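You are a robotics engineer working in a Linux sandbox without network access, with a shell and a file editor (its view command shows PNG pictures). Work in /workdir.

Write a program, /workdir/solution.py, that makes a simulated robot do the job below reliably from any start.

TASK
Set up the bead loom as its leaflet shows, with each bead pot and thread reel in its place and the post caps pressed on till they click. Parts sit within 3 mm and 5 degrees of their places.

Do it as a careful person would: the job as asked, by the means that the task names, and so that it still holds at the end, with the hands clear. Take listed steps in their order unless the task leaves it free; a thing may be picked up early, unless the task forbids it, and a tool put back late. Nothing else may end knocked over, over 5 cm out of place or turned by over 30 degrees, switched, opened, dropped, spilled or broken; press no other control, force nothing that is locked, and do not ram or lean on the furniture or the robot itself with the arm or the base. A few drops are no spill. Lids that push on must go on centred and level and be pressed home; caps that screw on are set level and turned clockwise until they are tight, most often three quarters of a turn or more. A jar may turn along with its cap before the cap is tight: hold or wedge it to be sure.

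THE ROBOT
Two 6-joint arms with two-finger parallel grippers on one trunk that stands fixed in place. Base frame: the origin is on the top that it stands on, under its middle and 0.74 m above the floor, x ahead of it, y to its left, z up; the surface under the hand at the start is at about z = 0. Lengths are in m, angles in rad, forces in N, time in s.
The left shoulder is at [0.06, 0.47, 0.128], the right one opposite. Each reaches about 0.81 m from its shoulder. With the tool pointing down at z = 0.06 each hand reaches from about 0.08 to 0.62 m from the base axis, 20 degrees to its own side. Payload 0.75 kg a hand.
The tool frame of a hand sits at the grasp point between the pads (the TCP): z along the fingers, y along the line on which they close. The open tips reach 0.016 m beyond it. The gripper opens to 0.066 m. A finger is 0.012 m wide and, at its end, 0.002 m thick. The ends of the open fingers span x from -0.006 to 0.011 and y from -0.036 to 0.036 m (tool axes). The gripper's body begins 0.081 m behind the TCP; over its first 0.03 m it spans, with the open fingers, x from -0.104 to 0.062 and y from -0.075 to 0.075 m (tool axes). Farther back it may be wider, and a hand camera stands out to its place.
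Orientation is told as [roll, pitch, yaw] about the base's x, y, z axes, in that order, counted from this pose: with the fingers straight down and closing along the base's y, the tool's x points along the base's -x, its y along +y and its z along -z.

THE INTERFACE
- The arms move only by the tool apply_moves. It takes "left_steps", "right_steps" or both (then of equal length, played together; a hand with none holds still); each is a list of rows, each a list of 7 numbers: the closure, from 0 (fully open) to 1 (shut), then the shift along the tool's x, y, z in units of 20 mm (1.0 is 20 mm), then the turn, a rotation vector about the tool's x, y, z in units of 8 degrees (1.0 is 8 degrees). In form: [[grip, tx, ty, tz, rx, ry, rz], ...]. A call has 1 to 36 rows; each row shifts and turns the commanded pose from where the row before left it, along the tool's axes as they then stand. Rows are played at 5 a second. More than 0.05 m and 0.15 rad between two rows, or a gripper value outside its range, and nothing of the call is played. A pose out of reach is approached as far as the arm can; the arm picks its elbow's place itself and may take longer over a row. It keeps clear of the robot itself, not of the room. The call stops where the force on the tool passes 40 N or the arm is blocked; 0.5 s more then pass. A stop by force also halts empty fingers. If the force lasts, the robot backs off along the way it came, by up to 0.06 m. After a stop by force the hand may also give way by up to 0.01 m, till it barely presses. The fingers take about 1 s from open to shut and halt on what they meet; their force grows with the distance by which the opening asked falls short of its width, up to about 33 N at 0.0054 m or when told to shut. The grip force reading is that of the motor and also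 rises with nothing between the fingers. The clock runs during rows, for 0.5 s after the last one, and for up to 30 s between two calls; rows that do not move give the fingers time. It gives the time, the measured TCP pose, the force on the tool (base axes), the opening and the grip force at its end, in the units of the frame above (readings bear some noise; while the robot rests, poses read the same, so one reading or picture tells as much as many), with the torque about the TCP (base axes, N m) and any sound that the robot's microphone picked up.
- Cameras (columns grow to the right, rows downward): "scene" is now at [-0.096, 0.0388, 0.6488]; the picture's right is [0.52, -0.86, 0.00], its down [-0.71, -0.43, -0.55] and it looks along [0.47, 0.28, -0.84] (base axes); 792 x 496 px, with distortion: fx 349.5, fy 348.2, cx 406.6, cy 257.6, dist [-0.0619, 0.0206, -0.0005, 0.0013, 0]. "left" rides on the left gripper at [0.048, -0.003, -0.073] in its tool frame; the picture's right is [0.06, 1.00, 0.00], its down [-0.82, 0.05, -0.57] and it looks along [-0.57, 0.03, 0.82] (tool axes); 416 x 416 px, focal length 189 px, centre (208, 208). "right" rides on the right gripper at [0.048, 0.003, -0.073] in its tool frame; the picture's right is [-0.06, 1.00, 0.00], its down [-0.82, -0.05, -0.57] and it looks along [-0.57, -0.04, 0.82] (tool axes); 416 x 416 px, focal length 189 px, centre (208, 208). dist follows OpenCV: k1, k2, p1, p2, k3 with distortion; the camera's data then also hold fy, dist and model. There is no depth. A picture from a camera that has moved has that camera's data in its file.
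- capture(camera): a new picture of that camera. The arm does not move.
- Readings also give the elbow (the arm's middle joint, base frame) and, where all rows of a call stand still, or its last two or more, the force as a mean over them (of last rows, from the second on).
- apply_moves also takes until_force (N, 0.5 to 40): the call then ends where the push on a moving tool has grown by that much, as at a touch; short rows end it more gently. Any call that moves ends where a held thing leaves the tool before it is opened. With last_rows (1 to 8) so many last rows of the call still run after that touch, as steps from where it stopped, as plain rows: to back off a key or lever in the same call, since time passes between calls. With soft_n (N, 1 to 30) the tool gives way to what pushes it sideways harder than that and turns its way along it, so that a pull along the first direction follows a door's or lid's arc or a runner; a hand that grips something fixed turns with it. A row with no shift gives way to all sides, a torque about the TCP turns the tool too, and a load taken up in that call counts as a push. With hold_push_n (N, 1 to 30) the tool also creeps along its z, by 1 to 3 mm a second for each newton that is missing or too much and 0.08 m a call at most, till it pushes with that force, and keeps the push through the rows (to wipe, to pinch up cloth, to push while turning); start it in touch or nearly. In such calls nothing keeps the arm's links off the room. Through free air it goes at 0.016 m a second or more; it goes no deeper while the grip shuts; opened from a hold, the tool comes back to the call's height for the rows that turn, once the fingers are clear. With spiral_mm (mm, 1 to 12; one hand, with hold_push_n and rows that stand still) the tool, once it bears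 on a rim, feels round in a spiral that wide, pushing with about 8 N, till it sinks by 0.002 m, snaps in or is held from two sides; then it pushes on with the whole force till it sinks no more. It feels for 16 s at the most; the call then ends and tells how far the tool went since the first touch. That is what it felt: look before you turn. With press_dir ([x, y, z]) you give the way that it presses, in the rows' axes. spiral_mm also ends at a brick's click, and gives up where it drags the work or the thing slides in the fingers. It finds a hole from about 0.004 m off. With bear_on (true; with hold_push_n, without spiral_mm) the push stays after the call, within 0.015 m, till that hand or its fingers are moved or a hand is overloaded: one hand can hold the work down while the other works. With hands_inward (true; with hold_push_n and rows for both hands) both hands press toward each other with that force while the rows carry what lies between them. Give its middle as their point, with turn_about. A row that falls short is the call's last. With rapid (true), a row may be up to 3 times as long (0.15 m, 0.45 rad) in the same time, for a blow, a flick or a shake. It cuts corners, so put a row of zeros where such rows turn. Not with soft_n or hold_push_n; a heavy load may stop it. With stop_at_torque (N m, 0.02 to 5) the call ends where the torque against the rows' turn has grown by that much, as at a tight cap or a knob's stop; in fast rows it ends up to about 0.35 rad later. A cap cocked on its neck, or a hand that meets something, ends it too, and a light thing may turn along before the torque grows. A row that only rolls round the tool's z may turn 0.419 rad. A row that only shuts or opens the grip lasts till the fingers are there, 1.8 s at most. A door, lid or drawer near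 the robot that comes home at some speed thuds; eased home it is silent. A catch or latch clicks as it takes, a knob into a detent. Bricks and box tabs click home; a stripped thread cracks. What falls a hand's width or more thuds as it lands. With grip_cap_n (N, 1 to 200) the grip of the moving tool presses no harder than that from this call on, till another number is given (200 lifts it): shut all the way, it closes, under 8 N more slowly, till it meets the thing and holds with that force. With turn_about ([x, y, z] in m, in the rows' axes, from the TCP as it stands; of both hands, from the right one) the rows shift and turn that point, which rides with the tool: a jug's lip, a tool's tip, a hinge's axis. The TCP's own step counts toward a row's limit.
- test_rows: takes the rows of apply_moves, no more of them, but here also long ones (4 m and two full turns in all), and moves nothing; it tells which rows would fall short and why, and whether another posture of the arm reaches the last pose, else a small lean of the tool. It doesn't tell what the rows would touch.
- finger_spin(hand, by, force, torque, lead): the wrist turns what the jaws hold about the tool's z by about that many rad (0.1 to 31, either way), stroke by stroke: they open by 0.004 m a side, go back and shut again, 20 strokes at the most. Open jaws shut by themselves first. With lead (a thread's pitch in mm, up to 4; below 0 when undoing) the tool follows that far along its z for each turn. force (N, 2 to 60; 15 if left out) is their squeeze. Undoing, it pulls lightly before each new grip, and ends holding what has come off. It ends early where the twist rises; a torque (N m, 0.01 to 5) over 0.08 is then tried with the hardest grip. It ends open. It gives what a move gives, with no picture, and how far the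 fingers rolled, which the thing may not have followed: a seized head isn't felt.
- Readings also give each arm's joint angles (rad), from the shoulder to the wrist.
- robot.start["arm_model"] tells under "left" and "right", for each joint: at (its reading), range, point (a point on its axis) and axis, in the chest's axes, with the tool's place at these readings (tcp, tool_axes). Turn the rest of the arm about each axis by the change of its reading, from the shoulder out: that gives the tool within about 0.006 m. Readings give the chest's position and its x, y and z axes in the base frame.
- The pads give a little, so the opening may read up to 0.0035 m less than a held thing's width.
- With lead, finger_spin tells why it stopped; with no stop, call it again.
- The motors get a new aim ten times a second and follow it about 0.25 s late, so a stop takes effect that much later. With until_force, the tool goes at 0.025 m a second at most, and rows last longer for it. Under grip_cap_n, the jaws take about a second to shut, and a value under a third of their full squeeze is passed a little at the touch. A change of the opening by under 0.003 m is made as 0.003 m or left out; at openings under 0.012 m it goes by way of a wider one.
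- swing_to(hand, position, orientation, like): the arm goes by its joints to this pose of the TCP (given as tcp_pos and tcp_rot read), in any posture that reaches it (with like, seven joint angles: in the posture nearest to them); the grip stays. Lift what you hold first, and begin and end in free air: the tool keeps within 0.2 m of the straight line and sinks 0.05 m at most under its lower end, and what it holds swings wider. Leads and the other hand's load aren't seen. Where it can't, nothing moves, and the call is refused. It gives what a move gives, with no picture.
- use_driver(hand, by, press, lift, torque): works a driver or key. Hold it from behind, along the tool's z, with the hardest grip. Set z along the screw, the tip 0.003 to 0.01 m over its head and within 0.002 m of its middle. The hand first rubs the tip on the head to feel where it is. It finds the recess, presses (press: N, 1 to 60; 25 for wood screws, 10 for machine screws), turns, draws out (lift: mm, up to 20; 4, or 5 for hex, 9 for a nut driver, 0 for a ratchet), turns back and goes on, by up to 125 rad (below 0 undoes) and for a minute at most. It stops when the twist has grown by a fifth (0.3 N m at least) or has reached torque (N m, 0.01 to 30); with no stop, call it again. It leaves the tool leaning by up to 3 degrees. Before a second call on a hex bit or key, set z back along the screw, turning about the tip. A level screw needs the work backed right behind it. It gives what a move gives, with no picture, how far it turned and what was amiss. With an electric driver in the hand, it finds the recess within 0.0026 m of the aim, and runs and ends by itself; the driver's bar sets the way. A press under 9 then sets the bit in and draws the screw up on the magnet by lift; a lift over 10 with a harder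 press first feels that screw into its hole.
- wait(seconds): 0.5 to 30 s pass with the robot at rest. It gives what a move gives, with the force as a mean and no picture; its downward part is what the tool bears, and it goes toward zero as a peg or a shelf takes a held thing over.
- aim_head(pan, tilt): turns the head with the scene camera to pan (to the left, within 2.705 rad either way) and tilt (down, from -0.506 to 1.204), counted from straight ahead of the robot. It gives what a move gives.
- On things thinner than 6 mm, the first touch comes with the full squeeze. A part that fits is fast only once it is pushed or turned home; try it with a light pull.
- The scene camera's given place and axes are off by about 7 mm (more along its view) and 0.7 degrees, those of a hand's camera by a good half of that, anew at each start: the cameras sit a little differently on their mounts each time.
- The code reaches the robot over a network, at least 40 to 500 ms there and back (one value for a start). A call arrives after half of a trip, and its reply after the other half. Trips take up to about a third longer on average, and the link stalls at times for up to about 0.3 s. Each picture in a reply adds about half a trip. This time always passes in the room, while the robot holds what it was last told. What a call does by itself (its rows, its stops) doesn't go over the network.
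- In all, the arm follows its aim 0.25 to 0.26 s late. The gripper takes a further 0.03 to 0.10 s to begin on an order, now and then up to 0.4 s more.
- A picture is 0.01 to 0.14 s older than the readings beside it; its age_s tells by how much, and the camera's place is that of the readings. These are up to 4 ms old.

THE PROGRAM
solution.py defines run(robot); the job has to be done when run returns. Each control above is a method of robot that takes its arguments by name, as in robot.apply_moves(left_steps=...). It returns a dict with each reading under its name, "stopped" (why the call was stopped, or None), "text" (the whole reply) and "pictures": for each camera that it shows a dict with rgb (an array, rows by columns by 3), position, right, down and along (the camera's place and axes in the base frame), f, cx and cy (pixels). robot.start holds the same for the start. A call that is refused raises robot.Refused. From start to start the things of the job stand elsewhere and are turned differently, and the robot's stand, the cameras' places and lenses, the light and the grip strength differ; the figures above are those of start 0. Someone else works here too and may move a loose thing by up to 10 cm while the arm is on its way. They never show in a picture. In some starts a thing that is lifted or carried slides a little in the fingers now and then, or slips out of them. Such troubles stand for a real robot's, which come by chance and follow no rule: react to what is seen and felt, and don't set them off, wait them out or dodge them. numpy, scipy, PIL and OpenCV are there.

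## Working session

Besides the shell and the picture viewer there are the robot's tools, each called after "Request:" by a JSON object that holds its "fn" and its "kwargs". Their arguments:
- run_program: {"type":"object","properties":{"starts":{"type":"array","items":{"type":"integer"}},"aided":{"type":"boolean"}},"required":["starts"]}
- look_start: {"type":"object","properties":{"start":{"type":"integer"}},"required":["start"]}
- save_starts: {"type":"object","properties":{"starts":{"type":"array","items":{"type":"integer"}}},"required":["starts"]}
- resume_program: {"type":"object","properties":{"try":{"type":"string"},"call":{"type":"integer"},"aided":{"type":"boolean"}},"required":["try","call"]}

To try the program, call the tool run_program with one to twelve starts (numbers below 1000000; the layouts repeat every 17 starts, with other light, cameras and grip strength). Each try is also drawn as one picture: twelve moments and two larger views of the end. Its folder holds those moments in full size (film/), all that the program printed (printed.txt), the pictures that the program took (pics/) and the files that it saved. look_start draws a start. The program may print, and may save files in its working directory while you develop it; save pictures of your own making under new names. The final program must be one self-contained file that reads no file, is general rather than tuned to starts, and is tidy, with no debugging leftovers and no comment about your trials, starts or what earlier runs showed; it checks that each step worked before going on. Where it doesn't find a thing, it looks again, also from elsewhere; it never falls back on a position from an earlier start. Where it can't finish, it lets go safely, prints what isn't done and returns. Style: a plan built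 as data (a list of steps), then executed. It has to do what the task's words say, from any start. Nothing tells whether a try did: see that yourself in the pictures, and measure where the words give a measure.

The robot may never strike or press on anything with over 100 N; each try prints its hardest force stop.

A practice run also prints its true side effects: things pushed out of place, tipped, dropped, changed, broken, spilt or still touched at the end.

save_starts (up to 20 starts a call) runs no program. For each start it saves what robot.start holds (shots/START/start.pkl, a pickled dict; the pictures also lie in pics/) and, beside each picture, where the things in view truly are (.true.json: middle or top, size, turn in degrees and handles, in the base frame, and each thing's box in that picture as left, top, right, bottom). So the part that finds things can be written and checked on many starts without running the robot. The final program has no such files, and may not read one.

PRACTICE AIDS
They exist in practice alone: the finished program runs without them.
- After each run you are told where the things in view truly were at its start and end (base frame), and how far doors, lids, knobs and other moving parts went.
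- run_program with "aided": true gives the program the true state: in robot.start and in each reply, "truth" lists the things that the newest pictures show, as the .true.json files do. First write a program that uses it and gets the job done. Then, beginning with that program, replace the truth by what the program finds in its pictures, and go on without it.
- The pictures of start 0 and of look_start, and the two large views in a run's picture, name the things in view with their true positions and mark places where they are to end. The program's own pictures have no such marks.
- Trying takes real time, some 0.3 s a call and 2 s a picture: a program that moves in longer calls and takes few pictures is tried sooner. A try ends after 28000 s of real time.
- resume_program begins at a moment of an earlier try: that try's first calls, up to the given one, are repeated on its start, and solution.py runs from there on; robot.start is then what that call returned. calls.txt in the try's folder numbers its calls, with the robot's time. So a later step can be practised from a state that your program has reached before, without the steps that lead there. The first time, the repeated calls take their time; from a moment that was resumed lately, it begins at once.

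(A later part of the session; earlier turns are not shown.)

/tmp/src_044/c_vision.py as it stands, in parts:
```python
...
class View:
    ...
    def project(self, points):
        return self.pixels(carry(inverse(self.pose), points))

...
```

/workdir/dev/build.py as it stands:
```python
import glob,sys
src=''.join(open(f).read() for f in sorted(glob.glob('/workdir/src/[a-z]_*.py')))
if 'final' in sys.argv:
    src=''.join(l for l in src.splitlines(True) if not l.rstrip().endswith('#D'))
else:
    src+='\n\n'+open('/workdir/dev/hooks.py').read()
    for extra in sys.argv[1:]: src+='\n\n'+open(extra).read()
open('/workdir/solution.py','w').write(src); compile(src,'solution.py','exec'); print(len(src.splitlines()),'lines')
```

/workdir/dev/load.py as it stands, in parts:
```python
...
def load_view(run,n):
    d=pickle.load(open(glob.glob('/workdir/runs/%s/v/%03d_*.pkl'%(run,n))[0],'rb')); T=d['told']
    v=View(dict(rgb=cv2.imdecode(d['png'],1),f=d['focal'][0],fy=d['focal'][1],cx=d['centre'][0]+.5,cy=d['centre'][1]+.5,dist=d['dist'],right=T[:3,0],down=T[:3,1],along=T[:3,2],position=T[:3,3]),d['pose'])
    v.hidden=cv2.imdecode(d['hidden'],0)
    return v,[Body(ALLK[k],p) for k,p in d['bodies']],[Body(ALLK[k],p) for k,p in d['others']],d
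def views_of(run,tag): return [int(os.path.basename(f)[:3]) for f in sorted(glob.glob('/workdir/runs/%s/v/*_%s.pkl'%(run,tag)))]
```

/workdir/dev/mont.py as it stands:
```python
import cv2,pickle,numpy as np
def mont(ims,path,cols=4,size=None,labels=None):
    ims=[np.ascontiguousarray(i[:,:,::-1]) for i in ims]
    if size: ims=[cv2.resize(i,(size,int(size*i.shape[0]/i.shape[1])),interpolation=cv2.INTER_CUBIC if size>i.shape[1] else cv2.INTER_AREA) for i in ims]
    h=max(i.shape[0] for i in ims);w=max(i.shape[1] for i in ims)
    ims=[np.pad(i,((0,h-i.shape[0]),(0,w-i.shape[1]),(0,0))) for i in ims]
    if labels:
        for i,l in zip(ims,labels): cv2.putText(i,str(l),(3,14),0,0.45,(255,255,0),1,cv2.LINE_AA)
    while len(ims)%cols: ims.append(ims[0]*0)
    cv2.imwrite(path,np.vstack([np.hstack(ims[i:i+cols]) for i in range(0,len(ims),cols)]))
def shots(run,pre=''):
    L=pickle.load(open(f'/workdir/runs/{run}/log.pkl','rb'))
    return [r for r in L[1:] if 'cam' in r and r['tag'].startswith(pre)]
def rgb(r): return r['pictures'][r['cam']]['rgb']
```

```bash
cd /workdir; for s in 15 1 2 4 6 7; do echo "--- $s"; grep -E "GRAIN|REVERSED|CHECK ON|BELIEF|SETBACK|==|fallen|Traceback|stood" runs/045_start$s/log.txt | cut -c1-170 | head -70; done; ls runs/045_start1/film
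```

```text
--- 15
  50 c22 BELIEF FLIPPED
  50 c22 == white pot at 0, -26 mm  ASKEW RELAY to [440.0 25.0 14.0] right from [474.4 -197.2 14.0] width 36 place [-2.5 0.0 2.5] tilt 180>180 lean -24 roll 0.00 cost 1.9
  83 c24 GRAIN -8.0 dist 0.22 z -1.0 phase 0 load False
  86 c27 GRAIN -13.1 dist 0.15 z -1.0 phase 0 load False
 104 c35 GRAIN -15.2 dist 0.11 z -1.0 phase 0 load True
 104 c35 REVERSED
 104 c35 SETBACK the white pot is held the other way up
 121 c41 GRAIN 9.5 dist 0.11 z 1.0 phase 2 load True
 129 c46 stood [-0.5 -0.6 0.5 | -0.3 0.0 -0.1]
 133 c48 == white pot at 0, -26 mm   final left from [139.5 99.3 14.0] width 36 place [0.0 0.0 4.0] tilt 0>0 lean 12 roll 0.00 cost 1.1 1.1 0.0 cpu 48
 143 c52 GRAIN 1.6 dist 0.22 z 1.0 phase 2 load False
 146 c55 GRAIN 20.7 dist 0.14 z 1.0 phase 2 load False
 158 c63 GRAIN 13.2 dist 0.10 z 1.0 phase 2 load True
 163 c67 GRAIN 13.3 dist 0.10 z 1.0 phase 2 load True
--- 1
  42 c22 BELIEF FLIPPED
  42 c22 == white pot at 0, -26 mm  ASKEW RELAY to [190.0 -125.0 14.0] right from [201.1 -78.5 14.0] width 36 place [0.0 0.0 2.5] tilt 180>180 lean 0 roll 0.00 cost 0.6 0
  71 c24 GRAIN -7.3 dist 0.22 z -1.0 phase 0 load False
  74 c27 GRAIN -7.7 dist 0.14 z -1.0 phase 0 load False
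  85 c35 GRAIN -9.2 dist 0.10 z -1.0 phase 0 load True
  92 c40 stood [-0.1 0.8 -0.4 | 0.0 0.0 0.0]
  96 c42 == white pot at 0, -26 mm  ASKEW RELAY to [165.0 0.0 18.0] right from [189.9 -124.2 14.0] width 36 place [-2.5 0.0 2.5] tilt 180>90 lean -48 roll 0.00 cost 3.9 2
 121 c45 GRAIN -2.3 dist 0.27 z -1.0 phase 0 load False
 125 c48 GRAIN -3.9 dist 0.16 z -1.0 phase 0 load False
 157 c56 GRAIN -4.5 dist 0.10 z -0.1 phase 0 load True
 166 c61 stood [1.3 0.4 -7.4 | 0.1 -0.1 -0.4]
 169 c63 == white pot at 0, -26 mm  ASKEW RELAY to [190.0 -125.0 18.0] right from [166.4 0.5 18.0] width 36 place [0.0 0.0 2.5] tilt 90>90 lean 0 roll 0.00 cost 1.6 0.7 1
 180 c66 GRAIN -4.8 dist 0.22 z -0.0 phase 0 load False
 181 c67 == white pot at 0, -26 mm  ASKEW RELAY to [440.0 25.0 18.0] left from [163.6 9.1 18.1] width 36 place [0.0 0.0 2.5] tilt 90>90 lean 0 roll 0.00 cost 0.9 1.1 19.8
 196 c70 GRAIN -3.8 dist 0.21 z -0.0 phase 0 load False
 199 c73 GRAIN -7.9 dist 0.13 z -0.0 phase 0 load False
 218 c81 GRAIN -10.3 dist 0.09 z 0.0 phase 0 load True
 227 c86 stood [1.0 -1.4 -1.6 | -0.2 -0.3 -0.0]
 230 c88 == white pot at 0, -26 mm  ASKEW RELAY to [165.0 50.0 14.0] right from [441.1 23.6 18.0] width 36 place [-2.5 0.0 2.5] tilt 90>0 lean -48 roll 0.00 cost 3.1 2.9 
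 243 c92 GRAIN -8.4 dist 0.27 z -0.0 phase 0 load False
 246 c95 GRAIN -9.1 dist 0.16 z -0.0 phase 0 load False
 265 c103 GRAIN -11.7 dist 0.10 z 1.0 phase 0 load True
 281 c105 GRAIN -7.9 dist 0.10 z -0.0 phase 0 load True
 290 c110 stood [-1.3 -0.7 0.7 | 0.5 0.4 -0.1]
 293 c112 == white pot at 0, -26 mm  ASKEW RELAY to [165.0 50.0 14.0] right from [188.6 -125.6 18.0] width 36 place [-2.5 0.0 2.5] tilt 90>0 lean -48 roll 0.00 cost 3.0 3
 298 c115 GRAIN -8.5 dist 0.27 z -0.0 phase 0 load False
 301 c118 GRAIN -8.0 dist 0.16 z 0.0 phase 0 load False
 321 c126 GRAIN -11.2 dist 0.11 z 1.0 phase 0 load True
 329 c131 stood [1.9 -0.1 -6.0 | 0.1 -0.3 -0.4]
 333 c133 CHECK ON
 333 c133 == white pot at 0, -26 mm   final left from [167.0 50.0 14.0] width 36 place [0.0 0.0 4.0] tilt 0>0 lean 12 roll 0.00 cost 0.8 1.1 0.0 cpu 112
 343 c137 GRAIN 0.0 dist 0.21 z 1.0 phase 1 load False
 346 c140 GRAIN 0.0 dist 0.13 z 1.0 phase 1 load False
 358 c148 GRAIN -12.2 dist 0.09 z 1.0 phase 1 load True
 358 c148 REVERSED
 358 c148 SETBACK the white pot is held the other way up
 375 c154 GRAIN 13.2 dist 0.09 z -1.0 phase 2 load True
 384 c159 stood [1.8 -2.4 2.8 | -0.7 0.0 0.4]
 388 c161 == white pot at 0, -26 mm  ASKEW RELAY to [190.0 -125.0 14.0] right from [191.9 -102.5 14.0] width 36 place [0.0 0.0 2.5] tilt 180>180 lean 0 roll 0.00 cost 0.6
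 418 c165 GRAIN 10.6 dist 0.21 z -1.0 phase 2 load False
 420 c168 GRAIN 11.5 dist 0.14 z -1.0 phase 2 load False
 431 c176 GRAIN 12.4 dist 0.10 z -1.0 phase 2 load True
 439 c181 stood [-0.4 -0.2 -0.6 | 0.2 0.1 -0.0]
 443 c183 == white pot at 0, -26 mm  ASKEW RELAY to [165.0 0.0 18.0] right from [189.6 -125.1 14.0] width 36 place [-2.5 0.0 2.5] tilt 180>90 lean -48 roll 0.00 cost 4.0 
 472 c186 GRAIN 5.2 dist 0.27 z -1.0 phase 2 load False
 475 c189 GRAIN 10.3 dist 0.16 z -1.0 phase 2 load False
 509 c197 GRAIN 5.2 dist 0.10 z -0.0 phase 2 load True
 518 c202 stood [-0.4 2.0 -1.3 | 0.7 0.1 -0.2]
 521 c204 == white pot at 0, -26 mm  ASKEW RELAY to [165.0 -150.0 18.0] right from [164.6 2.1 18.0] width 36 place [0.0 0.0 2.5] tilt 90>90 lean 0 roll 0.00 cost 1.7 1.0 
 532 c207 GRAIN 1.8 dist 0.22 z -0.0 phase 2 load False
 533 c208 == white pot at 0, -26 mm  ASKEW RELAY to [440.0 25.0 18.0] left from [162.0 4.9 17.9] width 36 place [0.0 0.0 2.5] tilt 90>90 lean 0 roll 0.00 cost 0.9 1.0 19.
 548 c211 GRAIN 2.5 dist 0.20 z -0.0 phase 2 load False
 551 c214 GRAIN 12.2 dist 0.13 z -0.0 phase 2 load False
 571 c222 GRAIN 13.4 dist 0.09 z 0.0 phase 2 load True
 580 c227 stood [1.4 -0.9 -1.2 | -0.4 -0.2 -0.0]
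 584 c229 == white pot at 0, -26 mm  ASKEW RELAY to [165.0 50.0 14.0] right from [441.5 24.1 18.0] width 36 place [-2.5 0.0 2.5] tilt 90>0 lean -48 roll 0.00 cost 3.2 3.0
 598 c233 GRAIN 6.5 dist 0.27 z -0.0 phase 2 load False
 601 c236 GRAIN 14.2 dist 0.16 z 0.0 phase 2 load False
 620 c244 GRAIN 7.7 dist 0.10 z 1.0 phase 2 load True
 629 c249 stood [-0.2 1.3 -1.6 | 0.5 0.0 -0.2]
 633 c251 == white pot at 0, -26 mm   final left from [164.8 51.3 14.0] width 36 place [0.0 0.0 4.0] tilt 0>0 lean 12 roll 0.00 cost 0.8 1.1 0.0 cpu 214
 643 c255 GRAIN 1.3 dist 0.21 z 1.0 phase 2 load False
 646 c258 GRAIN -6.9 dist 0.14 z 1.0 phase 2 load False
 646 c258 REVERSED
 647 c259 == white pot at 0, -26 mm  ASKEW RELAY to [165.0 -25.0 18.0] right from [131.9 1.1 13.2] width 36 place [2.5 0.0 2.5] tilt 180>90 lean 42 roll 0.00 cost 2.3 2.2
 677 c262 GRAIN 7.4 dist 0.26 z -1.0 phase 2 load False
 680 c265 GRAIN -5.3 dist 0.15 z -1.0 phase 2 load False
 680 c265 REVERSED
 682 c266 == white pot at 0, -26 mm   final left from [133.3 -0.3 14.4] width 36 place [0.0 0.0 4.0] tilt 0>0 lean 24 roll 0.00 cost 1.3 1.5 0.0 cpu 237
 690 c269 GRAIN 0.0 dist 0.22 z 1.0 phase 2 load False
--- 2
  62 c22 BELIEF FLIPPED
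  62 c22 == white pot at 0, -26 mm  ASKEW RELAY to [265.0 475.0 14.0] left from [446.9 -63.3 14.0] width 36 place [-2.5 0.0 2.5] tilt 180>180 lean -42 roll 0.00 cost 4.5 
  95 c24 GRAIN -10.8 dist 0.25 z -1.0 phase 0 load False
  99 c27 GRAIN -11.2 dist 0.15 z -1.0 phase 0 load False
 130 c35 GRAIN -8.2 dist 0.09 z -0.0 phase 0 load True
 141 c40 stood [0.6 -1.3 -7.1 | 0.1 -0.2 0.0]
 145 c42 == white pot at 0, -26 mm  ASKEW RELAY to [315.0 450.0 18.0] left from [215.6 373.7 18.0] width 36 place [-2.5 0.0 2.5] tilt 90>90 lean -24 roll 0.00 cost 1.3 1.
 155 c45 GRAIN -11.3 dist 0.21 z -0.0 phase 0 load False
 157 c46 == white pot at 0, -26 mm  ASKEW RELAY to [315.0 400.0 18.0] left from [205.9 387.3 17.6] width 36 place [2.5 0.0 2.5] tilt 90>90 lean 24 roll 0.00 cost 1.5 2.7 
 168 c48 GRAIN -5.0 dist 0.22 z -0.0 phase 0 load False
 172 c51 GRAIN -9.3 dist 0.14 z -0.0 phase 0 load False
 199 c60 GRAIN -8.4 dist 0.09 z -0.0 phase 0 load True
 210 c65 stood [0.9 0.2 0.5 | 0.6 -0.1 -0.6]
 214 c67 == white pot at 0, -26 mm  ASKEW RELAY to [265.0 475.0 14.0] left from [316.0 400.3 18.0] width 36 place [2.5 0.0 2.5] tilt 90>0 lean 42 roll 0.00 cost 1.6 2.5 3
 225 c71 GRAIN -6.3 dist 0.24 z -0.0 phase 0 load False
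 229 c74 GRAIN -7.5 dist 0.15 z -0.0 phase 0 load False
 247 c82 GRAIN -7.4 dist 0.10 z 1.0 phase 0 load True
 258 c87 stood [0.2 -0.8 1.2 | 0.2 0.3 0.1]
 263 c89 CHECK ON
 263 c89 == white pot at 0, -26 mm   final left from [265.1 474.2 14.0] width 36 place [0.0 0.0 4.0] tilt 0>0 lean 0 roll 0.00 cost 0.0 0.9 0.0 cpu 71
 274 c93 GRAIN -11.6 dist 0.21 z 1.0 phase 1 load False
 278 c96 GRAIN -11.4 dist 0.13 z 1.0 phase 1 load False
 278 c96 REVERSED
 280 c97 == white pot at 0, -26 mm  ASKEW RELAY to [215.0 475.0 18.0] left from [266.3 472.9 14.4] width 36 place [-2.5 0.0 2.5] tilt 180>90 lean -48 roll 0.00 cost 2.5 1
 311 c99 GRAIN 7.2 dist 0.27 z -1.0 phase 2 load False
 315 c102 GRAIN 11.9 dist 0.15 z -1.0 phase 2 load False
 354 c111 GRAIN 6.6 dist 0.09 z -0.0 phase 2 load True
 365 c116 stood [-1.5 0.1 0.5 | 0.1 0.4 -0.2]
 370 c118 == white pot at 0, -26 mm  ASKEW RELAY to [315.0 400.0 18.0] left from [213.5 475.2 18.0] width 36 place [2.5 0.0 2.5] tilt 90>90 lean 24 roll 0.00 cost 0.4 2.7
 377 c121 GRAIN 7.1 dist 0.21 z -0.0 phase 2 load False
 381 c124 GRAIN 8.0 dist 0.14 z -0.0 phase 2 load False
 406 c132 GRAIN 7.5 dist 0.09 z 0.0 phase 2 load True
 416 c137 stood [1.1 -1.5 0.5 | -0.0 -0.2 -0.3]
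 420 c139 == white pot at 0, -26 mm  ASKEW RELAY to [265.0 475.0 14.0] left from [316.2 398.5 18.0] width 36 place [2.5 0.0 2.5] tilt 90>0 lean 42 roll 0.00 cost 1.6 2.5 
 431 c143 GRAIN 6.2 dist 0.24 z -0.0 phase 2 load False
 436 c146 GRAIN 10.9 dist 0.15 z -0.0 phase 2 load False
 454 c154 GRAIN 8.5 dist 0.09 z 1.0 phase 2 load True
 465 c159 stood [-0.8 0.3 1.9 | 0.4 0.1 0.1]
 470 c161 == white pot at 0, -26 mm   final left from [264.2 475.3 14.0] width 36 place [0.0 0.0 4.0] tilt 0>0 lean 0 roll 0.00 cost 0.0 0.9 0.0 cpu 128
 479 c164 GRAIN 18.2 dist 0.21 z 1.0 phase 2 load False
 483 c167 GRAIN 15.9 dist 0.13 z 1.0 phase 2 load False
 498 c175 GRAIN 11.7 dist 0.10 z 1.0 phase 2 load True
 504 c179 GRAIN 12.0 dist 0.10 z 1.0 phase 2 load True
--- 4
  57 c22 BELIEF FLIPPED
  57 c22 == white pot at 0, -26 mm  ASKEW RELAY to [140.0 -175.0 14.0] right from [288.8 -145.5 14.0] width 36 place [2.5 0.0 2.5] tilt 180>180 lean 24 roll 0.00 cost 0.5
  88 c24 GRAIN 0.0 dist 0.22 z -1.0 phase 0 load False
  92 c27 GRAIN -0.3 dist 0.13 z -1.0 phase 0 load False
 105 c35 GRAIN -20.5 dist 0.09 z -1.0 phase 0 load True
 114 c40 stood [-0.7 -1.6 2.5 | -0.2 0.1 -0.1]
 118 c42 == white pot at 0, -26 mm  ASKEW RELAY to [140.0 -175.0 18.0] right from [139.3 -176.6 14.0] width 36 place [-2.5 0.0 2.5] tilt 180>90 lean -48 roll 0.00 cost 2.
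 146 c45 GRAIN -7.0 dist 0.27 z -1.0 phase 0 load False
 150 c48 SETBACK the white pot is not where it was
 177 c59 012_fallen merit 0.89 support 0.93 evidence 39 tilt 0 at [201.3 -143.7 14.1] white pot err [0.3 3.3 0.1] 0.0
 182 c61 013_fallen merit 0.87 support 0.88 evidence 43 tilt 0 at [201.7 -144.2 15.1] white pot err [0.7 2.8 1.1] 0.0
 182 c61 == white pot at 0, -26 mm   final right from [201.7 -144.2 15.1] width 36 place [0.0 0.0 4.0] tilt 0>0 lean 12 roll 0.00 cost 0.3 2.3 0.0 cpu 68
 187 c63 GRAIN 0.0 dist 0.20 z 1.0 phase 0 load False
 191 c66 GRAIN 0.7 dist 0.13 z 1.0 phase 0 load False
 206 c74 GRAIN 10.7 dist 0.10 z 1.0 phase 0 load True
 212 c78 GRAIN 10.4 dist 0.10 z 1.0 phase 0 load True
--- 6
  55 c22 BELIEF FLIPPED
  55 c22 == white pot at 0, -26 mm  ASKEW RELAY to [390.0 -125.0 14.0] right from [376.0 -105.4 14.0] width 36 place [0.0 0.0 2.5] tilt 180>180 lean 0 roll 0.00 cost 0.0 
  86 c24 GRAIN -14.0 dist 0.20 z -1.0 phase 0 load False
  88 c27 GRAIN -12.3 dist 0.13 z -1.0 phase 0 load False
  88 c27 REVERSED
  90 c28 == white pot at 0, -26 mm   final right from [374.8 -107.3 13.5] width 36 place [0.0 0.0 4.0] tilt 0>0 lean -12 roll 0.00 cost 0.1 2.5 0.0 cpu 37
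  92 c30 GRAIN 10.1 dist 0.20 z 1.0 phase 2 load False
  95 c33 GRAIN 10.3 dist 0.13 z 1.0 phase 2 load False
 107 c41 GRAIN 8.3 dist 0.10 z 1.0 phase 2 load True
 112 c45 GRAIN 7.4 dist 0.10 z 1.0 phase 2 load True
--- 7
  55 c22 BELIEF FLIPPED
  55 c22 == white pot at 0, -26 mm  ASKEW RELAY to [190.0 -175.0 14.0] right from [417.0 57.7 14.0] width 36 place [-2.5 0.0 2.5] tilt 180>180 lean -24 roll 0.00 cost 1.1
  88 c24 GRAIN -14.4 dist 0.21 z -1.0 phase 0 load False
  92 c27 GRAIN -15.0 dist 0.13 z -1.0 phase 0 load False
 110 c35 GRAIN -12.2 dist 0.09 z -1.0 phase 0 load True
 120 c40 stood [0.8 0.9 -0.3 | 0.1 0.1 -0.1]
 124 c42 == white pot at 0, -26 mm  ASKEW RELAY to [190.0 -125.0 18.0] right from [190.8 -174.1 14.0] width 36 place [-2.5 0.0 2.5] tilt 180>90 lean -48 roll 0.00 cost 2.
 150 c45 GRAIN -0.6 dist 0.26 z -1.0 phase 0 load False
 154 c48 GRAIN -7.0 dist 0.15 z -1.0 phase 0 load False
 189 c56 GRAIN -10.5 dist 0.09 z 0.1 phase 0 load True
 200 c61 stood [-0.9 1.3 -0.1 | 0.3 0.4 -0.0]
 204 c63 == white pot at 0, -26 mm  ASKEW RELAY to [190.0 -150.0 18.0] right from [189.1 -123.7 18.0] width 36 place [0.0 0.0 2.5] tilt 90>90 lean 0 roll 0.00 cost 0.6 0.
 210 c66 GRAIN -7.6 dist 0.19 z -0.0 phase 0 load False
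 213 c69 GRAIN -12.0 dist 0.13 z -0.0 phase 0 load False
 232 c77 GRAIN -10.1 dist 0.09 z 0.0 phase 0 load True
 242 c82 stood [0.9 2.1 -0.8 | 0.6 -0.0 -0.1]
 246 c84 == white pot at 0, -26 mm  ASKEW RELAY to [165.0 -150.0 14.0] right from [190.9 -147.8 18.0] width 36 place [-2.5 0.0 2.5] tilt 90>0 lean -48 roll 0.00 cost 2.3 
 251 c87 GRAIN -10.6 dist 0.26 z 0.0 phase 0 load False
 255 c90 GRAIN -12.7 dist 0.15 z 0.0 phase 0 load False
 273 c98 GRAIN -12.6 dist 0.09 z 1.0 phase 0 load True
 283 c103 stood [-0.2 2.2 -1.5 | 0.4 0.1 -0.1]
 287 c105 CHECK ON
 287 c105 == white pot at 0, -26 mm   final right from [164.8 -147.8 14.0] width 36 place [0.0 0.0 4.0] tilt 0>0 lean -12 roll 0.00 cost 0.5 1.7 0.0 cpu 97
 294 c108 GRAIN -1.8 dist 0.20 z 1.0 phase 1 load False
 297 c111 GRAIN -13.0 dist 0.13 z 1.0 phase 1 load False
 311 c119 GRAIN -10.5 dist 0.09 z 1.0 phase 1 load True
 311 c119 REVERSED
 311 c119 SETBACK the white pot is held the other way up
 329 c126 GRAIN 11.9 dist 0.09 z -1.0 phase 2 load True
 339 c131 stood [-0.2 1.1 0.2 | 0.4 0.1 -0.3]
 343 c133 == white pot at 0, -26 mm  ASKEW RELAY to [190.0 -125.0 18.0] right from [189.8 -173.9 14.0] width 36 place [-2.5 0.0 2.5] tilt 180>90 lean -48 roll 0.00 cost 2
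 372 c136 GRAIN 1.5 dist 0.26 z -1.0 phase 2 load False
 376 c139 GRAIN 10.9 dist 0.14 z -1.0 phase 2 load False
 412 c147 GRAIN 5.6 dist 0.09 z 0.0 phase 2 load True
 422 c152 stood [-1.0 0.1 -6.1 | 0.2 0.1 0.2]
 426 c154 == white pot at 0, -26 mm  ASKEW RELAY to [190.0 -150.0 18.0] right from [214.0 -124.9 18.0] width 36 place [0.0 0.0 2.5] tilt 90>90 lean 0 roll 0.00 cost 0.3 0
 433 c157 GRAIN 7.3 dist 0.19 z -0.0 phase 2 load False
 436 c160 GRAIN 9.7 dist 0.13 z -0.0 phase 2 load False
 454 c168 GRAIN 12.0 dist 0.09 z 0.0 phase 2 load True
 464 c173 stood [-0.3 -1.4 -0.6 | -0.3 0.1 -0.0]
 468 c175 == white pot at 0, -26 mm  ASKEW RELAY to [165.0 -150.0 14.0] right from [189.7 -151.4 18.0] width 36 place [-2.5 0.0 2.5] tilt 90>0 lean -48 roll 0.00 cost 2.3
 474 c178 GRAIN 11.6 dist 0.26 z -0.0 phase 2 load False
 477 c181 GRAIN 16.8 dist 0.15 z -0.0 phase 2 load False
 496 c189 GRAIN 22.9 dist 0.09 z 1.0 phase 2 load True
 507 c194 stood [-0.8 1.3 -0.6 | 0.3 0.1 0.2]
 510 c196 == white pot at 0, -26 mm   final right from [164.2 -148.7 14.0] width 36 place [0.0 0.0 4.0] tilt 0>0 lean -12 roll 0.00 cost 0.5 1.7 0.0 cpu 164
 517 c199 GRAIN 8.1 dist 0.20 z 1.0 phase 2 load False
 520 c202 GRAIN 13.2 dist 0.13 z 1.0 phase 2 load False
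 535 c210 GRAIN 12.8 dist 0.09 z 1.0 phase 2 load True
 540 c214 GRAIN 12.5 dist 0.09 z 1.0 phase 2 load True
00_0s.png
01_24s.png
02_72s.png
03_89s.png
04_131s.png
05_193s.png
06_244s.png
07_321s.png
08_383s.png
09_468s.png
10_607s.png
11_722s.png
```

```bash
cd /workdir; grep -E "GRAIN|REVERSED|CHECK ON|BELIEF|SETBACK|==|spot|Traceback|stood" runs/045_start1/log.txt | cut -c1-190 | tail -22; python3 - <<'E'
exec(open('/workdir/dev/load.py').read())
ims=[]
for s in (15,1,2,4,6,7):
    run='045_start%d'%s; n=views_of(run,'check')[-1]; v,B,O,d=load_view(run,n); c=np.int32(v.project(B[0].at)); c=np.clip(c,50,365)
    ims.append(cv2.resize(v.rgb[c[1]-50:c[1]+50,c[0]-50:c[0]+50],(300,300),interpolation=cv2.INTER_CUBIC))
run='045_start1'
for n in views_of(run,'spot')[-6:]:
    v,B,O,d=load_view(run,n); c=np.int32(v.project(B[0].at)); c=np.clip(c,50,365)
    ims.append(cv2.resize(v.rgb[c[1]-50:c[1]+50,c[0]-50:c[0]+50],(300,300),interpolation=cv2.INTER_CUBIC))
from PIL import Image
Image.fromarray(np.vstack([np.hstack(ims[:6]),np.hstack(ims[6:12])])).save('tmp/a.png')
E
```

```text
 601 c236 GRAIN 14.2 dist 0.16 z 0.0 phase 2 load False
 620 c244 GRAIN 7.7 dist 0.10 z 1.0 phase 2 load True
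 629 c249 stood [-0.2 1.3 -1.6 | 0.5 0.0 -0.2]
 633 c251 == white pot at 0, -26 mm   final left from [164.8 51.3 14.0] width 36 place [0.0 0.0 4.0] tilt 0>0 lean 12 roll 0.00 cost 0.8 1.1 0.0 cpu 214
 643 c255 037_spot merit 1.00 support 1.00 moved [-1.2 0.9 -1.2 | -0.0 -0.0 0.0] white pot err [-2.3 -0.8 -1.2] 0.0
 643 c255 GRAIN 1.3 dist 0.21 z 1.0 phase 2 load False
 646 c258 038_spot merit 0.68 support 0.79 moved [-31.8 -51.1 0.4 | 0.0 -0.0 -0.0] white pot err [-3.1 -0.9 -0.8] 0.0
 646 c258 GRAIN -6.9 dist 0.14 z 1.0 phase 2 load False
 646 c258 REVERSED
 647 c259 == white pot at 0, -26 mm  ASKEW RELAY to [165.0 -25.0 18.0] right from [131.9 1.1 13.2] width 36 place [2.5 0.0 2.5] tilt 180>90 lean 42 roll 0.00 cost 2.3 2.2 28.5 cpu 236
 677 c262 039_spot merit 0.63 support 0.72 moved [0.5 0.3 0.5 | -0.0 -0.0 0.0] white pot err [-2.6 -0.5 -0.3] 0.0
 677 c262 GRAIN 7.4 dist 0.26 z -1.0 phase 2 load False
 680 c265 040_spot merit 0.65 support 0.72 moved [0.9 -1.7 0.6 | 0.0 -0.0 0.0] white pot err [-1.7 -2.3 0.4] 0.0
 680 c265 GRAIN -5.3 dist 0.15 z -1.0 phase 2 load False
 680 c265 REVERSED
 682 c266 == white pot at 0, -26 mm   final left from [133.3 -0.3 14.4] width 36 place [0.0 0.0 4.0] tilt 0>0 lean 24 roll 0.00 cost 1.3 1.5 0.0 cpu 237
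 690 c269 041_spot merit 0.85 support 0.87 moved [0.1 1.6 -0.6 | -0.0 -0.0 -0.0] white pot err [-1.6 -0.7 -0.3] 0.0
 690 c269 GRAIN 0.0 dist 0.22 z 1.0 phase 2 load False
 693 c272 042_spot merit 0.97 support 1.00 moved [-1.1 -0.0 -1.4 | -0.0 -0.0 0.0] white pot err [-2.7 -0.8 -1.6] 0.0
 693 c272 GRAIN 0.3 dist 0.13 z 1.0 phase 2 load False
 705 c280 GRAIN 17.1 dist 0.09 z 1.0 phase 2 load True
 710 c284 GRAIN 18.5 dist 0.09 z 1.0 phase 2 load True
```

View /workdir/tmp/a.png

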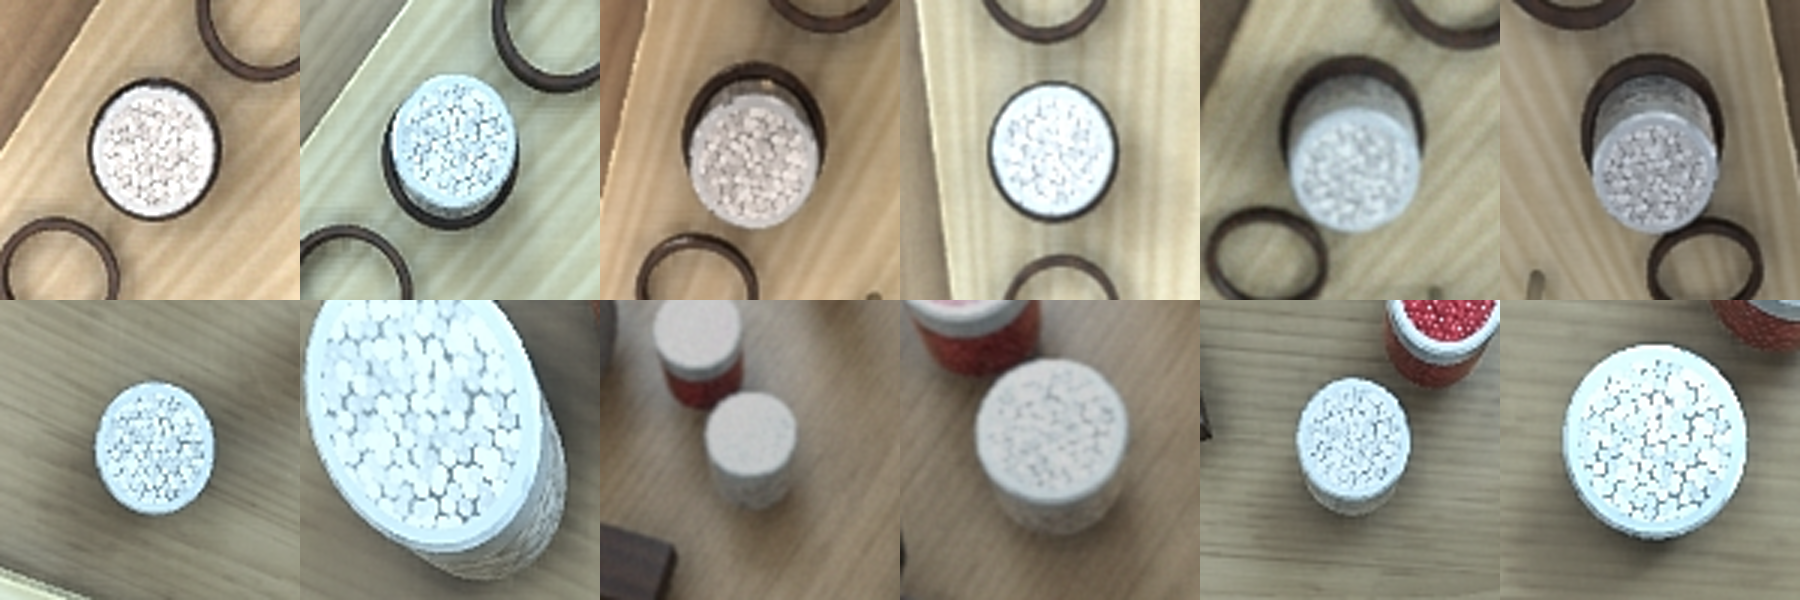

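```bash
cd /workdir; python3 dev/build.py final; python3 dev/unused.py; awk 'length>120' solution.py; python3 -c "import solution"; grep -n "#D\|log(" solution.py | head; cp solution.py /tmp/solution_046.py; rm -rf /tmp/src_046; cp -r src /tmp/src_046
```

```text
2576 lines
never loaded ['_', 'run']
tool {'roll'}
tool {'roll'}
undefined set()
620:    grain = cv2.morphologyEx(np.log(image + DARK_FLOOR) @ TO_TONES[0], cv2.MORPH_BLACKHAT, square(5))
635:        self.tones = np.log(cv2.GaussianBlur(view.rgb.astype(np.float32), (0, 0), 0.7) + DARK_FLOOR) @ TO_TONES.T
794:        grey = np.log(self.view.rgb.astype(np.float32) + DARK_FLOOR) @ TO_TONES[0]
```

Request:
{"fn": "run_program", "kwargs": {"starts": [174,175,176,177,178,179,180,181]}}

```text
start 174: the program ran to its end; ended at 887 s after 550 calls; force stops 0; side effects: none; picture: runs/046_start174/film.png
truly, at the start (base frame, m): loom base middle [0.258, 0.096, 0.024], turned -87.0 degrees; slotted post middle [0.456, 0.057, 0.032], turned -163.0 degrees; slotted post middle [0.081, 0.136, 0.032], turned -5.0 degrees; slotted post middle [0.413, 0.161, 0.032], turned -74.0 degrees; slotted post middle [0.149, 0.292, 0.032], turned -169.0 degrees; warp roller middle [0.431, 0.398, 0.012], turned -6.0 degrees; warp comb middle [0.05, 0.263, 0.03], turned 4.0 degrees; warp roller middle [0.553, -0.226, 0.012], turned 163.0 degrees; warp comb middle [0.322, 0.37, 0.03], turned 163.0 degrees; red bead pot middle [0.207, -0.241, 0.014], turned -92.0 degrees; white bead pot middle [0.288, -0.148, 0.014], turned 93.0 degrees; blue bead pot middle [0.385, 0.037, 0.014], turned -90.0 degrees; black thread reel middle [0.435, -0.047, 0.019], turned -3.0 degrees; yellow thread reel middle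 [0.441, 0.213, 0.019], turned 31.0 degrees; post cap middle [0.436, -0.132, 0.008], turned 87.0 degrees; post cap middle [0.107, -0.248, 0.008], turned -48.0 degrees
truly, at the end (base frame, m): loom base middle [0.258, 0.094, 0.024], turned -87.0 degrees; slotted post middle [0.296, 0.241, 0.051], turned -87.0 degrees; slotted post middle [0.221, -0.053, 0.051], turned 93.0 degrees; slotted post middle [0.204, 0.236, 0.051], turned -86.0 degrees; slotted post middle [0.313, -0.048, 0.051], turned -87.0 degrees; warp roller middle [0.25, 0.239, 0.061], turned 93.0 degrees; warp comb middle [0.264, -0.008, 0.049], turned 93.0 degrees; warp roller middle [0.267, -0.051, 0.061], turned 94.0 degrees; warp comb middle [0.252, 0.196, 0.049], turned -87.0 degrees; red bead pot middle [0.229, 0.148, 0.033], turned 125.0 degrees; white bead pot middle [0.232, 0.092, 0.033], turned -53.0 degrees; blue bead pot middle [0.236, 0.036, 0.033], turned -139.0 degrees; black thread reel middle [0.292, 0.131, 0.038], turned 0.0 degrees; yellow thread reel middle [0.296, 0.061, 0.038], turned -2.0 degrees; post cap middle [0.204, 0.236, 0.083], turned 94.0 degrees; post cap middle [0.296, 0.241, 0.083], turned 93.0 degrees
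The loom is set up.

start 175: the program ran to its end; ended at 908 s after 553 calls; force stops 0; side effects: none; picture: runs/046_start175/film.png
truly, at the start (base frame, m): loom base middle [0.27, 0.081, 0.024], turned -83.0 degrees; slotted post middle [0.377, 0.348, 0.032], turned -47.0 degrees; slotted post middle [0.455, 0.211, 0.032], turned -105.0 degrees; slotted post middle [0.45, 0.35, 0.032], turned 2.0 degrees; slotted post middle [0.311, 0.348, 0.032], turned 122.0 degrees; warp roller middle [0.385, 0.175, 0.012], turned 0.0 degrees; warp comb middle [0.186, 0.414, 0.03], turned 163.0 degrees; warp roller middle [0.385, -0.015, 0.012], turned 0.0 degrees; warp comb middle [0.071, 0.211, 0.03], turned 105.0 degrees; red bead pot middle [0.053, -0.081, 0.014], turned 150.0 degrees; white bead pot middle [0.366, -0.154, 0.014], turned -68.0 degrees; blue bead pot middle [0.436, 0.008, 0.014], turned -103.0 degrees; black thread reel middle [0.449, 0.127, 0.019], turned -74.0 degrees; yellow thread reel middle [0.345, 0.433, 0.019], turned -115.0 degrees; post cap middle [0.188, -0.186, 0.008], turned -24.0 degrees; post cap middle [0.401, -0.231, 0.008], turned 42.0 degrees
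truly, at the end (base frame, m): loom base middle [0.27, 0.084, 0.024], turned -83.0 degrees; slotted post middle [0.207, 0.222, 0.051], turned -83.0 degrees; slotted post middle [0.298, 0.233, 0.051], turned -83.0 degrees; slotted post middle [0.243, -0.066, 0.051], turned -83.0 degrees; slotted post middle [0.335, -0.054, 0.051], turned 97.0 degrees; warp roller middle [0.253, 0.227, 0.061], turned 97.0 degrees; warp comb middle [0.283, -0.018, 0.049], turned -83.0 degrees; warp roller middle [0.289, -0.06, 0.061], turned 97.0 degrees; warp comb middle [0.257, 0.185, 0.049], turned 97.0 degrees; red bead pot middle [0.238, 0.136, 0.033], turned 68.0 degrees; white bead pot middle [0.245, 0.081, 0.033], turned -24.0 degrees; blue bead pot middle [0.252, 0.026, 0.033], turned -43.0 degrees; black thread reel middle [0.302, 0.123, 0.038], turned -140.0 degrees; yellow thread reel middle [0.31, 0.054, 0.038], turned -179.0 degrees; post cap middle [0.244, -0.066, 0.084], turned -83.0 degrees; post cap middle [0.298, 0.233, 0.083], turned 97.0 degrees
The loom is set up.

start 176: the program ran to its end; ended at 979 s after 557 calls; force stops 0; side effects: none; picture: runs/046_start176/film.png
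truly, at the start (base frame, m): loom base middle [0.174, 0.065, 0.024], turned 97.0 degrees; slotted post middle [0.258, 0.273, 0.032], turned -8.0 degrees; slotted post middle [0.32, 0.352, 0.032], turned 24.0 degrees; slotted post middle [0.314, 0.469, 0.032], turned -128.0 degrees; slotted post middle [0.253, 0.329, 0.032], turned 161.0 degrees; warp roller middle [0.422, 0.482, 0.012], turned 118.0 degrees; warp comb middle [0.42, 0.314, 0.03], turned -89.0 degrees; warp roller middle [0.345, 0.009, 0.012], turned 14.0 degrees; warp comb middle [0.301, 0.178, 0.03], turned 178.0 degrees; red bead pot middle [0.199, -0.209, 0.014], turned -179.0 degrees; white bead pot middle [0.378, -0.107, 0.014], turned 162.0 degrees; blue bead pot middle [0.058, -0.185, 0.014], turned 51.0 degrees; black thread reel middle [0.3, -0.166, 0.019], turned 162.0 degrees; yellow thread reel middle [0.391, 0.132, 0.019], turned 61.0 degrees; post cap middle [0.428, 0.059, 0.008], turned 76.0 degrees; post cap middle [0.46, -0.177, 0.008], turned -170.0 degrees
truly, at the end (base frame, m): loom base middle [0.188, 0.062, 0.024], turned 92.0 degrees; slotted post middle [0.149, -0.084, 0.051], turned 93.0 degrees; slotted post middle [0.228, 0.209, 0.051], turned -87.0 degrees; slotted post middle [0.241, -0.08, 0.051], turned 92.0 degrees; slotted post middle [0.136, 0.205, 0.051], turned 92.0 degrees; warp roller middle [0.181, 0.207, 0.061], turned -88.0 degrees; warp comb middle [0.193, -0.04, 0.049], turned -87.0 degrees; warp roller middle [0.195, -0.082, 0.061], turned 92.0 degrees; warp comb middle [0.184, 0.164, 0.049], turned -88.0 degrees; red bead pot middle [0.216, 0.008, 0.033], turned 92.0 degrees; white bead pot middle [0.213, 0.063, 0.033], turned -131.0 degrees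; blue bead pot middle [0.211, 0.119, 0.033], turned -2.0 degrees; black thread reel middle [0.154, 0.025, 0.038], turned 57.0 degrees; yellow thread reel middle [0.15, 0.095, 0.038], turned 80.0 degrees; post cap middle [0.228, 0.209, 0.083], turned -87.0 degrees; post cap middle [0.241, -0.08, 0.083], turned 92.0 degrees
The loom is set up.

start 177: the program ran to its end; ended at 1084 s after 503 calls; force stops 0; side effects: none; picture: runs/046_start177/film.png
truly, at the start (base frame, m): loom base middle [0.27, 0.08, 0.024], turned -90.0 degrees; slotted post middle [0.445, 0.376, 0.032], turned 87.0 degrees; slotted post middle [0.401, 0.111, 0.032], turned 95.0 degrees; slotted post middle [0.191, 0.343, 0.032], turned -64.0 degrees; slotted post middle [0.508, 0.396, 0.032], turned -126.0 degrees; warp roller middle [0.089, 0.138, 0.012], turned -10.0 degrees; warp comb middle [0.435, 0.291, 0.03], turned -35.0 degrees; warp roller middle [0.402, -0.064, 0.012], turned 8.0 degrees; warp comb middle [0.347, 0.375, 0.03], turned -26.0 degrees; red bead pot middle [0.076, -0.116, 0.014], turned -109.0 degrees; white bead pot middle [0.419, 0.053, 0.014], turned 8.0 degrees; blue bead pot middle [0.489, -0.24, 0.014], turned -36.0 degrees; black thread reel middle [0.163, -0.08, 0.019], turned -52.0 degrees; yellow thread reel middle [0.452, 0.18, 0.019], turned -159.0 degrees; post cap middle [0.466, -0.121, 0.008], turned -93.0 degrees; post cap middle [0.462, -0.053, 0.008], turned 26.0 degrees
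truly, at the end (base frame, m): loom base middle [0.258, 0.087, 0.024], turned -86.0 degrees; slotted post middle [0.222, -0.061, 0.051], turned 94.0 degrees; slotted post middle [0.202, 0.228, 0.051], turned 94.0 degrees; slotted post middle [0.314, -0.054, 0.051], turned 94.0 degrees; slotted post middle [0.294, 0.234, 0.051], turned 94.0 degrees; warp roller middle [0.249, 0.231, 0.061], turned 94.0 degrees; warp comb middle [0.251, 0.189, 0.049], turned -86.0 degrees; warp roller middle [0.269, -0.058, 0.061], turned -86.0 degrees; warp comb middle [0.265, -0.015, 0.049], turned -86.0 degrees; red bead pot middle [0.228, 0.141, 0.033], turned -176.0 degrees; white bead pot middle [0.232, 0.085, 0.033], turned -149.0 degrees; blue bead pot middle [0.236, 0.029, 0.033], turned 3.0 degrees; black thread reel middle [0.291, 0.124, 0.038], turned 42.0 degrees; yellow thread reel middle [0.296, 0.054, 0.038], turned 172.0 degrees; post cap middle [0.294, 0.234, 0.083], turned -86.0 degrees; post cap middle [0.202, 0.228, 0.083], turned -86.0 degrees
The loom is set up.

start 178: the program ran to its end; ended at 941 s after 520 calls; force stops 0; side effects: none; picture: runs/046_start178/film.png
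truly, at the start (base frame, m): loom base middle [0.26, 0.123, 0.024], turned -91.0 degrees; slotted post middle [0.557, 0.397, 0.032], turned 88.0 degrees; slotted post middle [0.025, 0.197, 0.032], turned -170.0 degrees; slotted post middle [0.093, 0.321, 0.032], turned 108.0 degrees; slotted post middle [0.326, 0.34, 0.032], turned -32.0 degrees; warp roller middle [0.442, 0.201, 0.012], turned -4.0 degrees; warp comb middle [0.245, 0.492, 0.03], turned 42.0 degrees; warp roller middle [0.367, -0.01, 0.012], turned 0.0 degrees; warp comb middle [0.342, 0.497, 0.03], turned 138.0 degrees; red bead pot middle [0.18, -0.181, 0.014], turned -119.0 degrees; white bead pot middle [0.39, -0.165, 0.014], turned -160.0 degrees; blue bead pot middle [0.447, -0.018, 0.014], turned -171.0 degrees; black thread reel middle [0.13, -0.007, 0.019], turned 14.0 degrees; yellow thread reel middle [0.383, 0.364, 0.019], turned -100.0 degrees; post cap middle [0.478, -0.139, 0.008], turned -102.0 degrees; post cap middle [0.154, -0.095, 0.008], turned 43.0 degrees
truly, at the end (base frame, m): loom base middle [0.26, 0.122, 0.024], turned -91.0 degrees; slotted post middle [0.211, -0.021, 0.051], turned 88.0 degrees; slotted post middle [0.303, -0.024, 0.051], turned -91.0 degrees; slotted post middle [0.31, 0.266, 0.051], turned 88.0 degrees; slotted post middle [0.217, 0.269, 0.051], turned -91.0 degrees; warp roller middle [0.263, 0.267, 0.061], turned 89.0 degrees; warp comb middle [0.257, 0.02, 0.049], turned 89.0 degrees; warp roller middle [0.257, -0.023, 0.061], turned 89.0 degrees; warp comb middle [0.262, 0.224, 0.049], turned 89.0 degrees; red bead pot middle [0.235, 0.179, 0.033], turned -157.0 degrees; white bead pot middle [0.235, 0.123, 0.033], turned 18.0 degrees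; blue bead pot middle [0.233, 0.066, 0.033], turned 167.0 degrees; black thread reel middle [0.297, 0.156, 0.038], turned 120.0 degrees; yellow thread reel middle [0.295, 0.086, 0.038], turned -137.0 degrees; post cap middle [0.217, 0.268, 0.084], turned -91.0 degrees; post cap middle [0.31, 0.266, 0.083], turned -92.0 degrees
The loom is set up.

start 179: the program ran to its end; ended at 894 s after 567 calls; force stops 0; side effects: none; picture: runs/046_start179/film.png
truly, at the start (base frame, m): loom base middle [0.286, 0.142, 0.024], turned -92.0 degrees; slotted post middle [0.073, 0.16, 0.032], turned -41.0 degrees; slotted post middle [0.136, 0.061, 0.032], turned -28.0 degrees; slotted post middle [0.324, 0.417, 0.032], turned -147.0 degrees; slotted post middle [0.186, 0.434, 0.032], turned 89.0 degrees; warp roller middle [0.394, 0.229, 0.012], turned 5.0 degrees; warp comb middle [0.431, 0.37, 0.03], turned -152.0 degrees; warp roller middle [0.392, 0.025, 0.012], turned 3.0 degrees; warp comb middle [0.382, 0.508, 0.03], turned -148.0 degrees; red bead pot middle [0.34, -0.1, 0.014], turned -58.0 degrees; white bead pot middle [0.371, -0.176, 0.014], turned 100.0 degrees; blue bead pot middle [0.459, -0.1, 0.014], turned -5.0 degrees; black thread reel middle [0.451, 0.016, 0.019], turned -62.0 degrees; yellow thread reel middle [0.456, 0.152, 0.019], turned -20.0 degrees; post cap middle [0.159, 0.179, 0.008], turned 63.0 degrees; post cap middle [0.049, -0.092, 0.008], turned 168.0 degrees
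truly, at the end (base frame, m): loom base middle [0.286, 0.142, 0.024], turned -92.0 degrees; slotted post middle [0.329, -0.004, 0.051], turned 88.0 degrees; slotted post middle [0.337, 0.286, 0.051], turned -91.0 degrees; slotted post middle [0.245, 0.288, 0.051], turned 89.0 degrees; slotted post middle [0.237, -0.002, 0.051], turned -92.0 degrees; warp roller middle [0.29, 0.287, 0.061], turned 89.0 degrees; warp comb middle [0.29, 0.244, 0.049], turned -91.0 degrees; warp roller middle [0.283, -0.003, 0.061], turned -92.0 degrees; warp comb middle [0.284, 0.04, 0.049], turned -92.0 degrees; red bead pot middle [0.262, 0.199, 0.033], turned -42.0 degrees; white bead pot middle [0.26, 0.142, 0.033], turned -83.0 degrees; blue bead pot middle [0.259, 0.088, 0.033], turned 46.0 degrees; black thread reel middle [0.323, 0.176, 0.038], turned -65.0 degrees; yellow thread reel middle [0.321, 0.106, 0.038], turned -5.0 degrees; post cap middle [0.245, 0.288, 0.083], turned 88.0 degrees; post cap middle [0.237, -0.002, 0.083], turned 88.0 degrees
The loom is set up.

start 180: the program ran to its end; ended at 928 s after 521 calls; force stops 0; side effects: none; picture: runs/046_start180/film.png
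truly, at the start (base frame, m): loom base middle [0.267, 0.113, 0.024], turned -90.0 degrees; slotted post middle [0.305, 0.389, 0.032], turned -150.0 degrees; slotted post middle [0.096, 0.303, 0.032], turned -122.0 degrees; slotted post middle [0.407, 0.376, 0.032], turned 120.0 degrees; slotted post middle [0.225, 0.366, 0.032], turned -3.0 degrees; warp roller middle [0.409, 0.243, 0.012], turned 32.0 degrees; warp comb middle [0.294, 0.501, 0.03], turned 91.0 degrees; warp roller middle [0.389, 0.08, 0.012], turned -2.0 degrees; warp comb middle [0.468, 0.489, 0.03], turned 68.0 degrees; red bead pot middle [0.486, -0.173, 0.014], turned -139.0 degrees; white bead pot middle [0.278, -0.126, 0.014], turned -28.0 degrees; blue bead pot middle [0.071, -0.12, 0.014], turned -165.0 degrees; black thread reel middle [0.422, -0.099, 0.019], turned -76.0 degrees; yellow thread reel middle [0.142, 0.169, 0.019], turned -153.0 degrees; post cap middle [0.455, 0.056, 0.008], turned 1.0 degrees; post cap middle [0.219, -0.204, 0.008], turned -149.0 degrees
truly, at the end (base frame, m): loom base middle [0.266, 0.113, 0.024], turned -89.0 degrees; slotted post middle [0.311, 0.258, 0.051], turned 91.0 degrees; slotted post middle [0.314, -0.031, 0.051], turned -89.0 degrees; slotted post middle [0.219, 0.257, 0.051], turned 90.0 degrees; slotted post middle [0.222, -0.033, 0.051], turned -89.0 degrees; warp roller middle [0.265, 0.257, 0.061], turned 91.0 degrees; warp comb middle [0.265, 0.215, 0.049], turned 91.0 degrees; warp roller middle [0.269, -0.032, 0.061], turned -89.0 degrees; warp comb middle [0.267, 0.011, 0.049], turned 91.0 degrees; red bead pot middle [0.24, 0.168, 0.033], turned -12.0 degrees; white bead pot middle [0.24, 0.113, 0.033], turned -132.0 degrees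; blue bead pot middle [0.242, 0.057, 0.033], turned 160.0 degrees; black thread reel middle [0.302, 0.148, 0.038], turned 177.0 degrees; yellow thread reel middle [0.303, 0.079, 0.038], turned -44.0 degrees; post cap middle [0.219, 0.257, 0.083], turned -90.0 degrees; post cap middle [0.222, -0.033, 0.083], turned 91.0 degrees
The loom is set up.

start 181: the program ran to its end; ended at 1134 s after 570 calls; force stops 0; side effects: none; picture: runs/046_start181/film.png
truly, at the start (base frame, m): loom base middle [0.278, 0.084, 0.024], turned -86.0 degrees; slotted post middle [0.249, 0.463, 0.032], turned 111.0 degrees; slotted post middle [0.38, 0.335, 0.032], turned 120.0 degrees; slotted post middle [0.457, 0.305, 0.032], turned 52.0 degrees; slotted post middle [0.282, 0.391, 0.032], turned -152.0 degrees; warp roller middle [0.387, 0.221, 0.012], turned 0.0 degrees; warp comb middle [0.058, 0.28, 0.03], turned -130.0 degrees; warp roller middle [0.385, -0.015, 0.012], turned 0.0 degrees; warp comb middle [0.407, 0.394, 0.03], turned 83.0 degrees; red bead pot middle [0.16, -0.019, 0.014], turned -73.0 degrees; white bead pot middle [0.46, -0.102, 0.014], turned -30.0 degrees; blue bead pot middle [0.155, -0.215, 0.014], turned 73.0 degrees; black thread reel middle [0.451, 0.075, 0.019], turned 0.0 degrees; yellow thread reel middle [0.397, 0.109, 0.019], turned 168.0 degrees; post cap middle [0.343, -0.175, 0.008], turned 145.0 degrees; post cap middle [0.11, -0.124, 0.008], turned 11.0 degrees
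truly, at the end (base frame, m): loom base middle [0.278, 0.084, 0.024], turned -86.0 degrees; slotted post middle [0.313, 0.231, 0.051], turned 94.0 degrees; slotted post middle [0.222, 0.225, 0.051], turned 94.0 degrees; slotted post middle [0.243, -0.064, 0.051], turned -86.0 degrees; slotted post middle [0.335, -0.057, 0.051], turned -86.0 degrees; warp roller middle [0.267, 0.228, 0.061], turned 94.0 degrees; warp comb middle [0.286, -0.018, 0.049], turned -86.0 degrees; warp roller middle [0.289, -0.061, 0.061], turned 94.0 degrees; warp comb middle [0.27, 0.185, 0.049], turned 94.0 degrees; red bead pot middle [0.249, 0.137, 0.033], turned -141.0 degrees; white bead pot middle [0.252, 0.081, 0.033], turned 10.0 degrees; blue bead pot middle [0.257, 0.026, 0.033], turned 95.0 degrees; black thread reel middle [0.311, 0.121, 0.038], turned -14.0 degrees; yellow thread reel middle [0.316, 0.051, 0.038], turned 173.0 degrees; post cap middle [0.243, -0.064, 0.083], turned 94.0 degrees; post cap middle [0.335, -0.057, 0.083], turned -86.0 degrees
The loom is set up.
```

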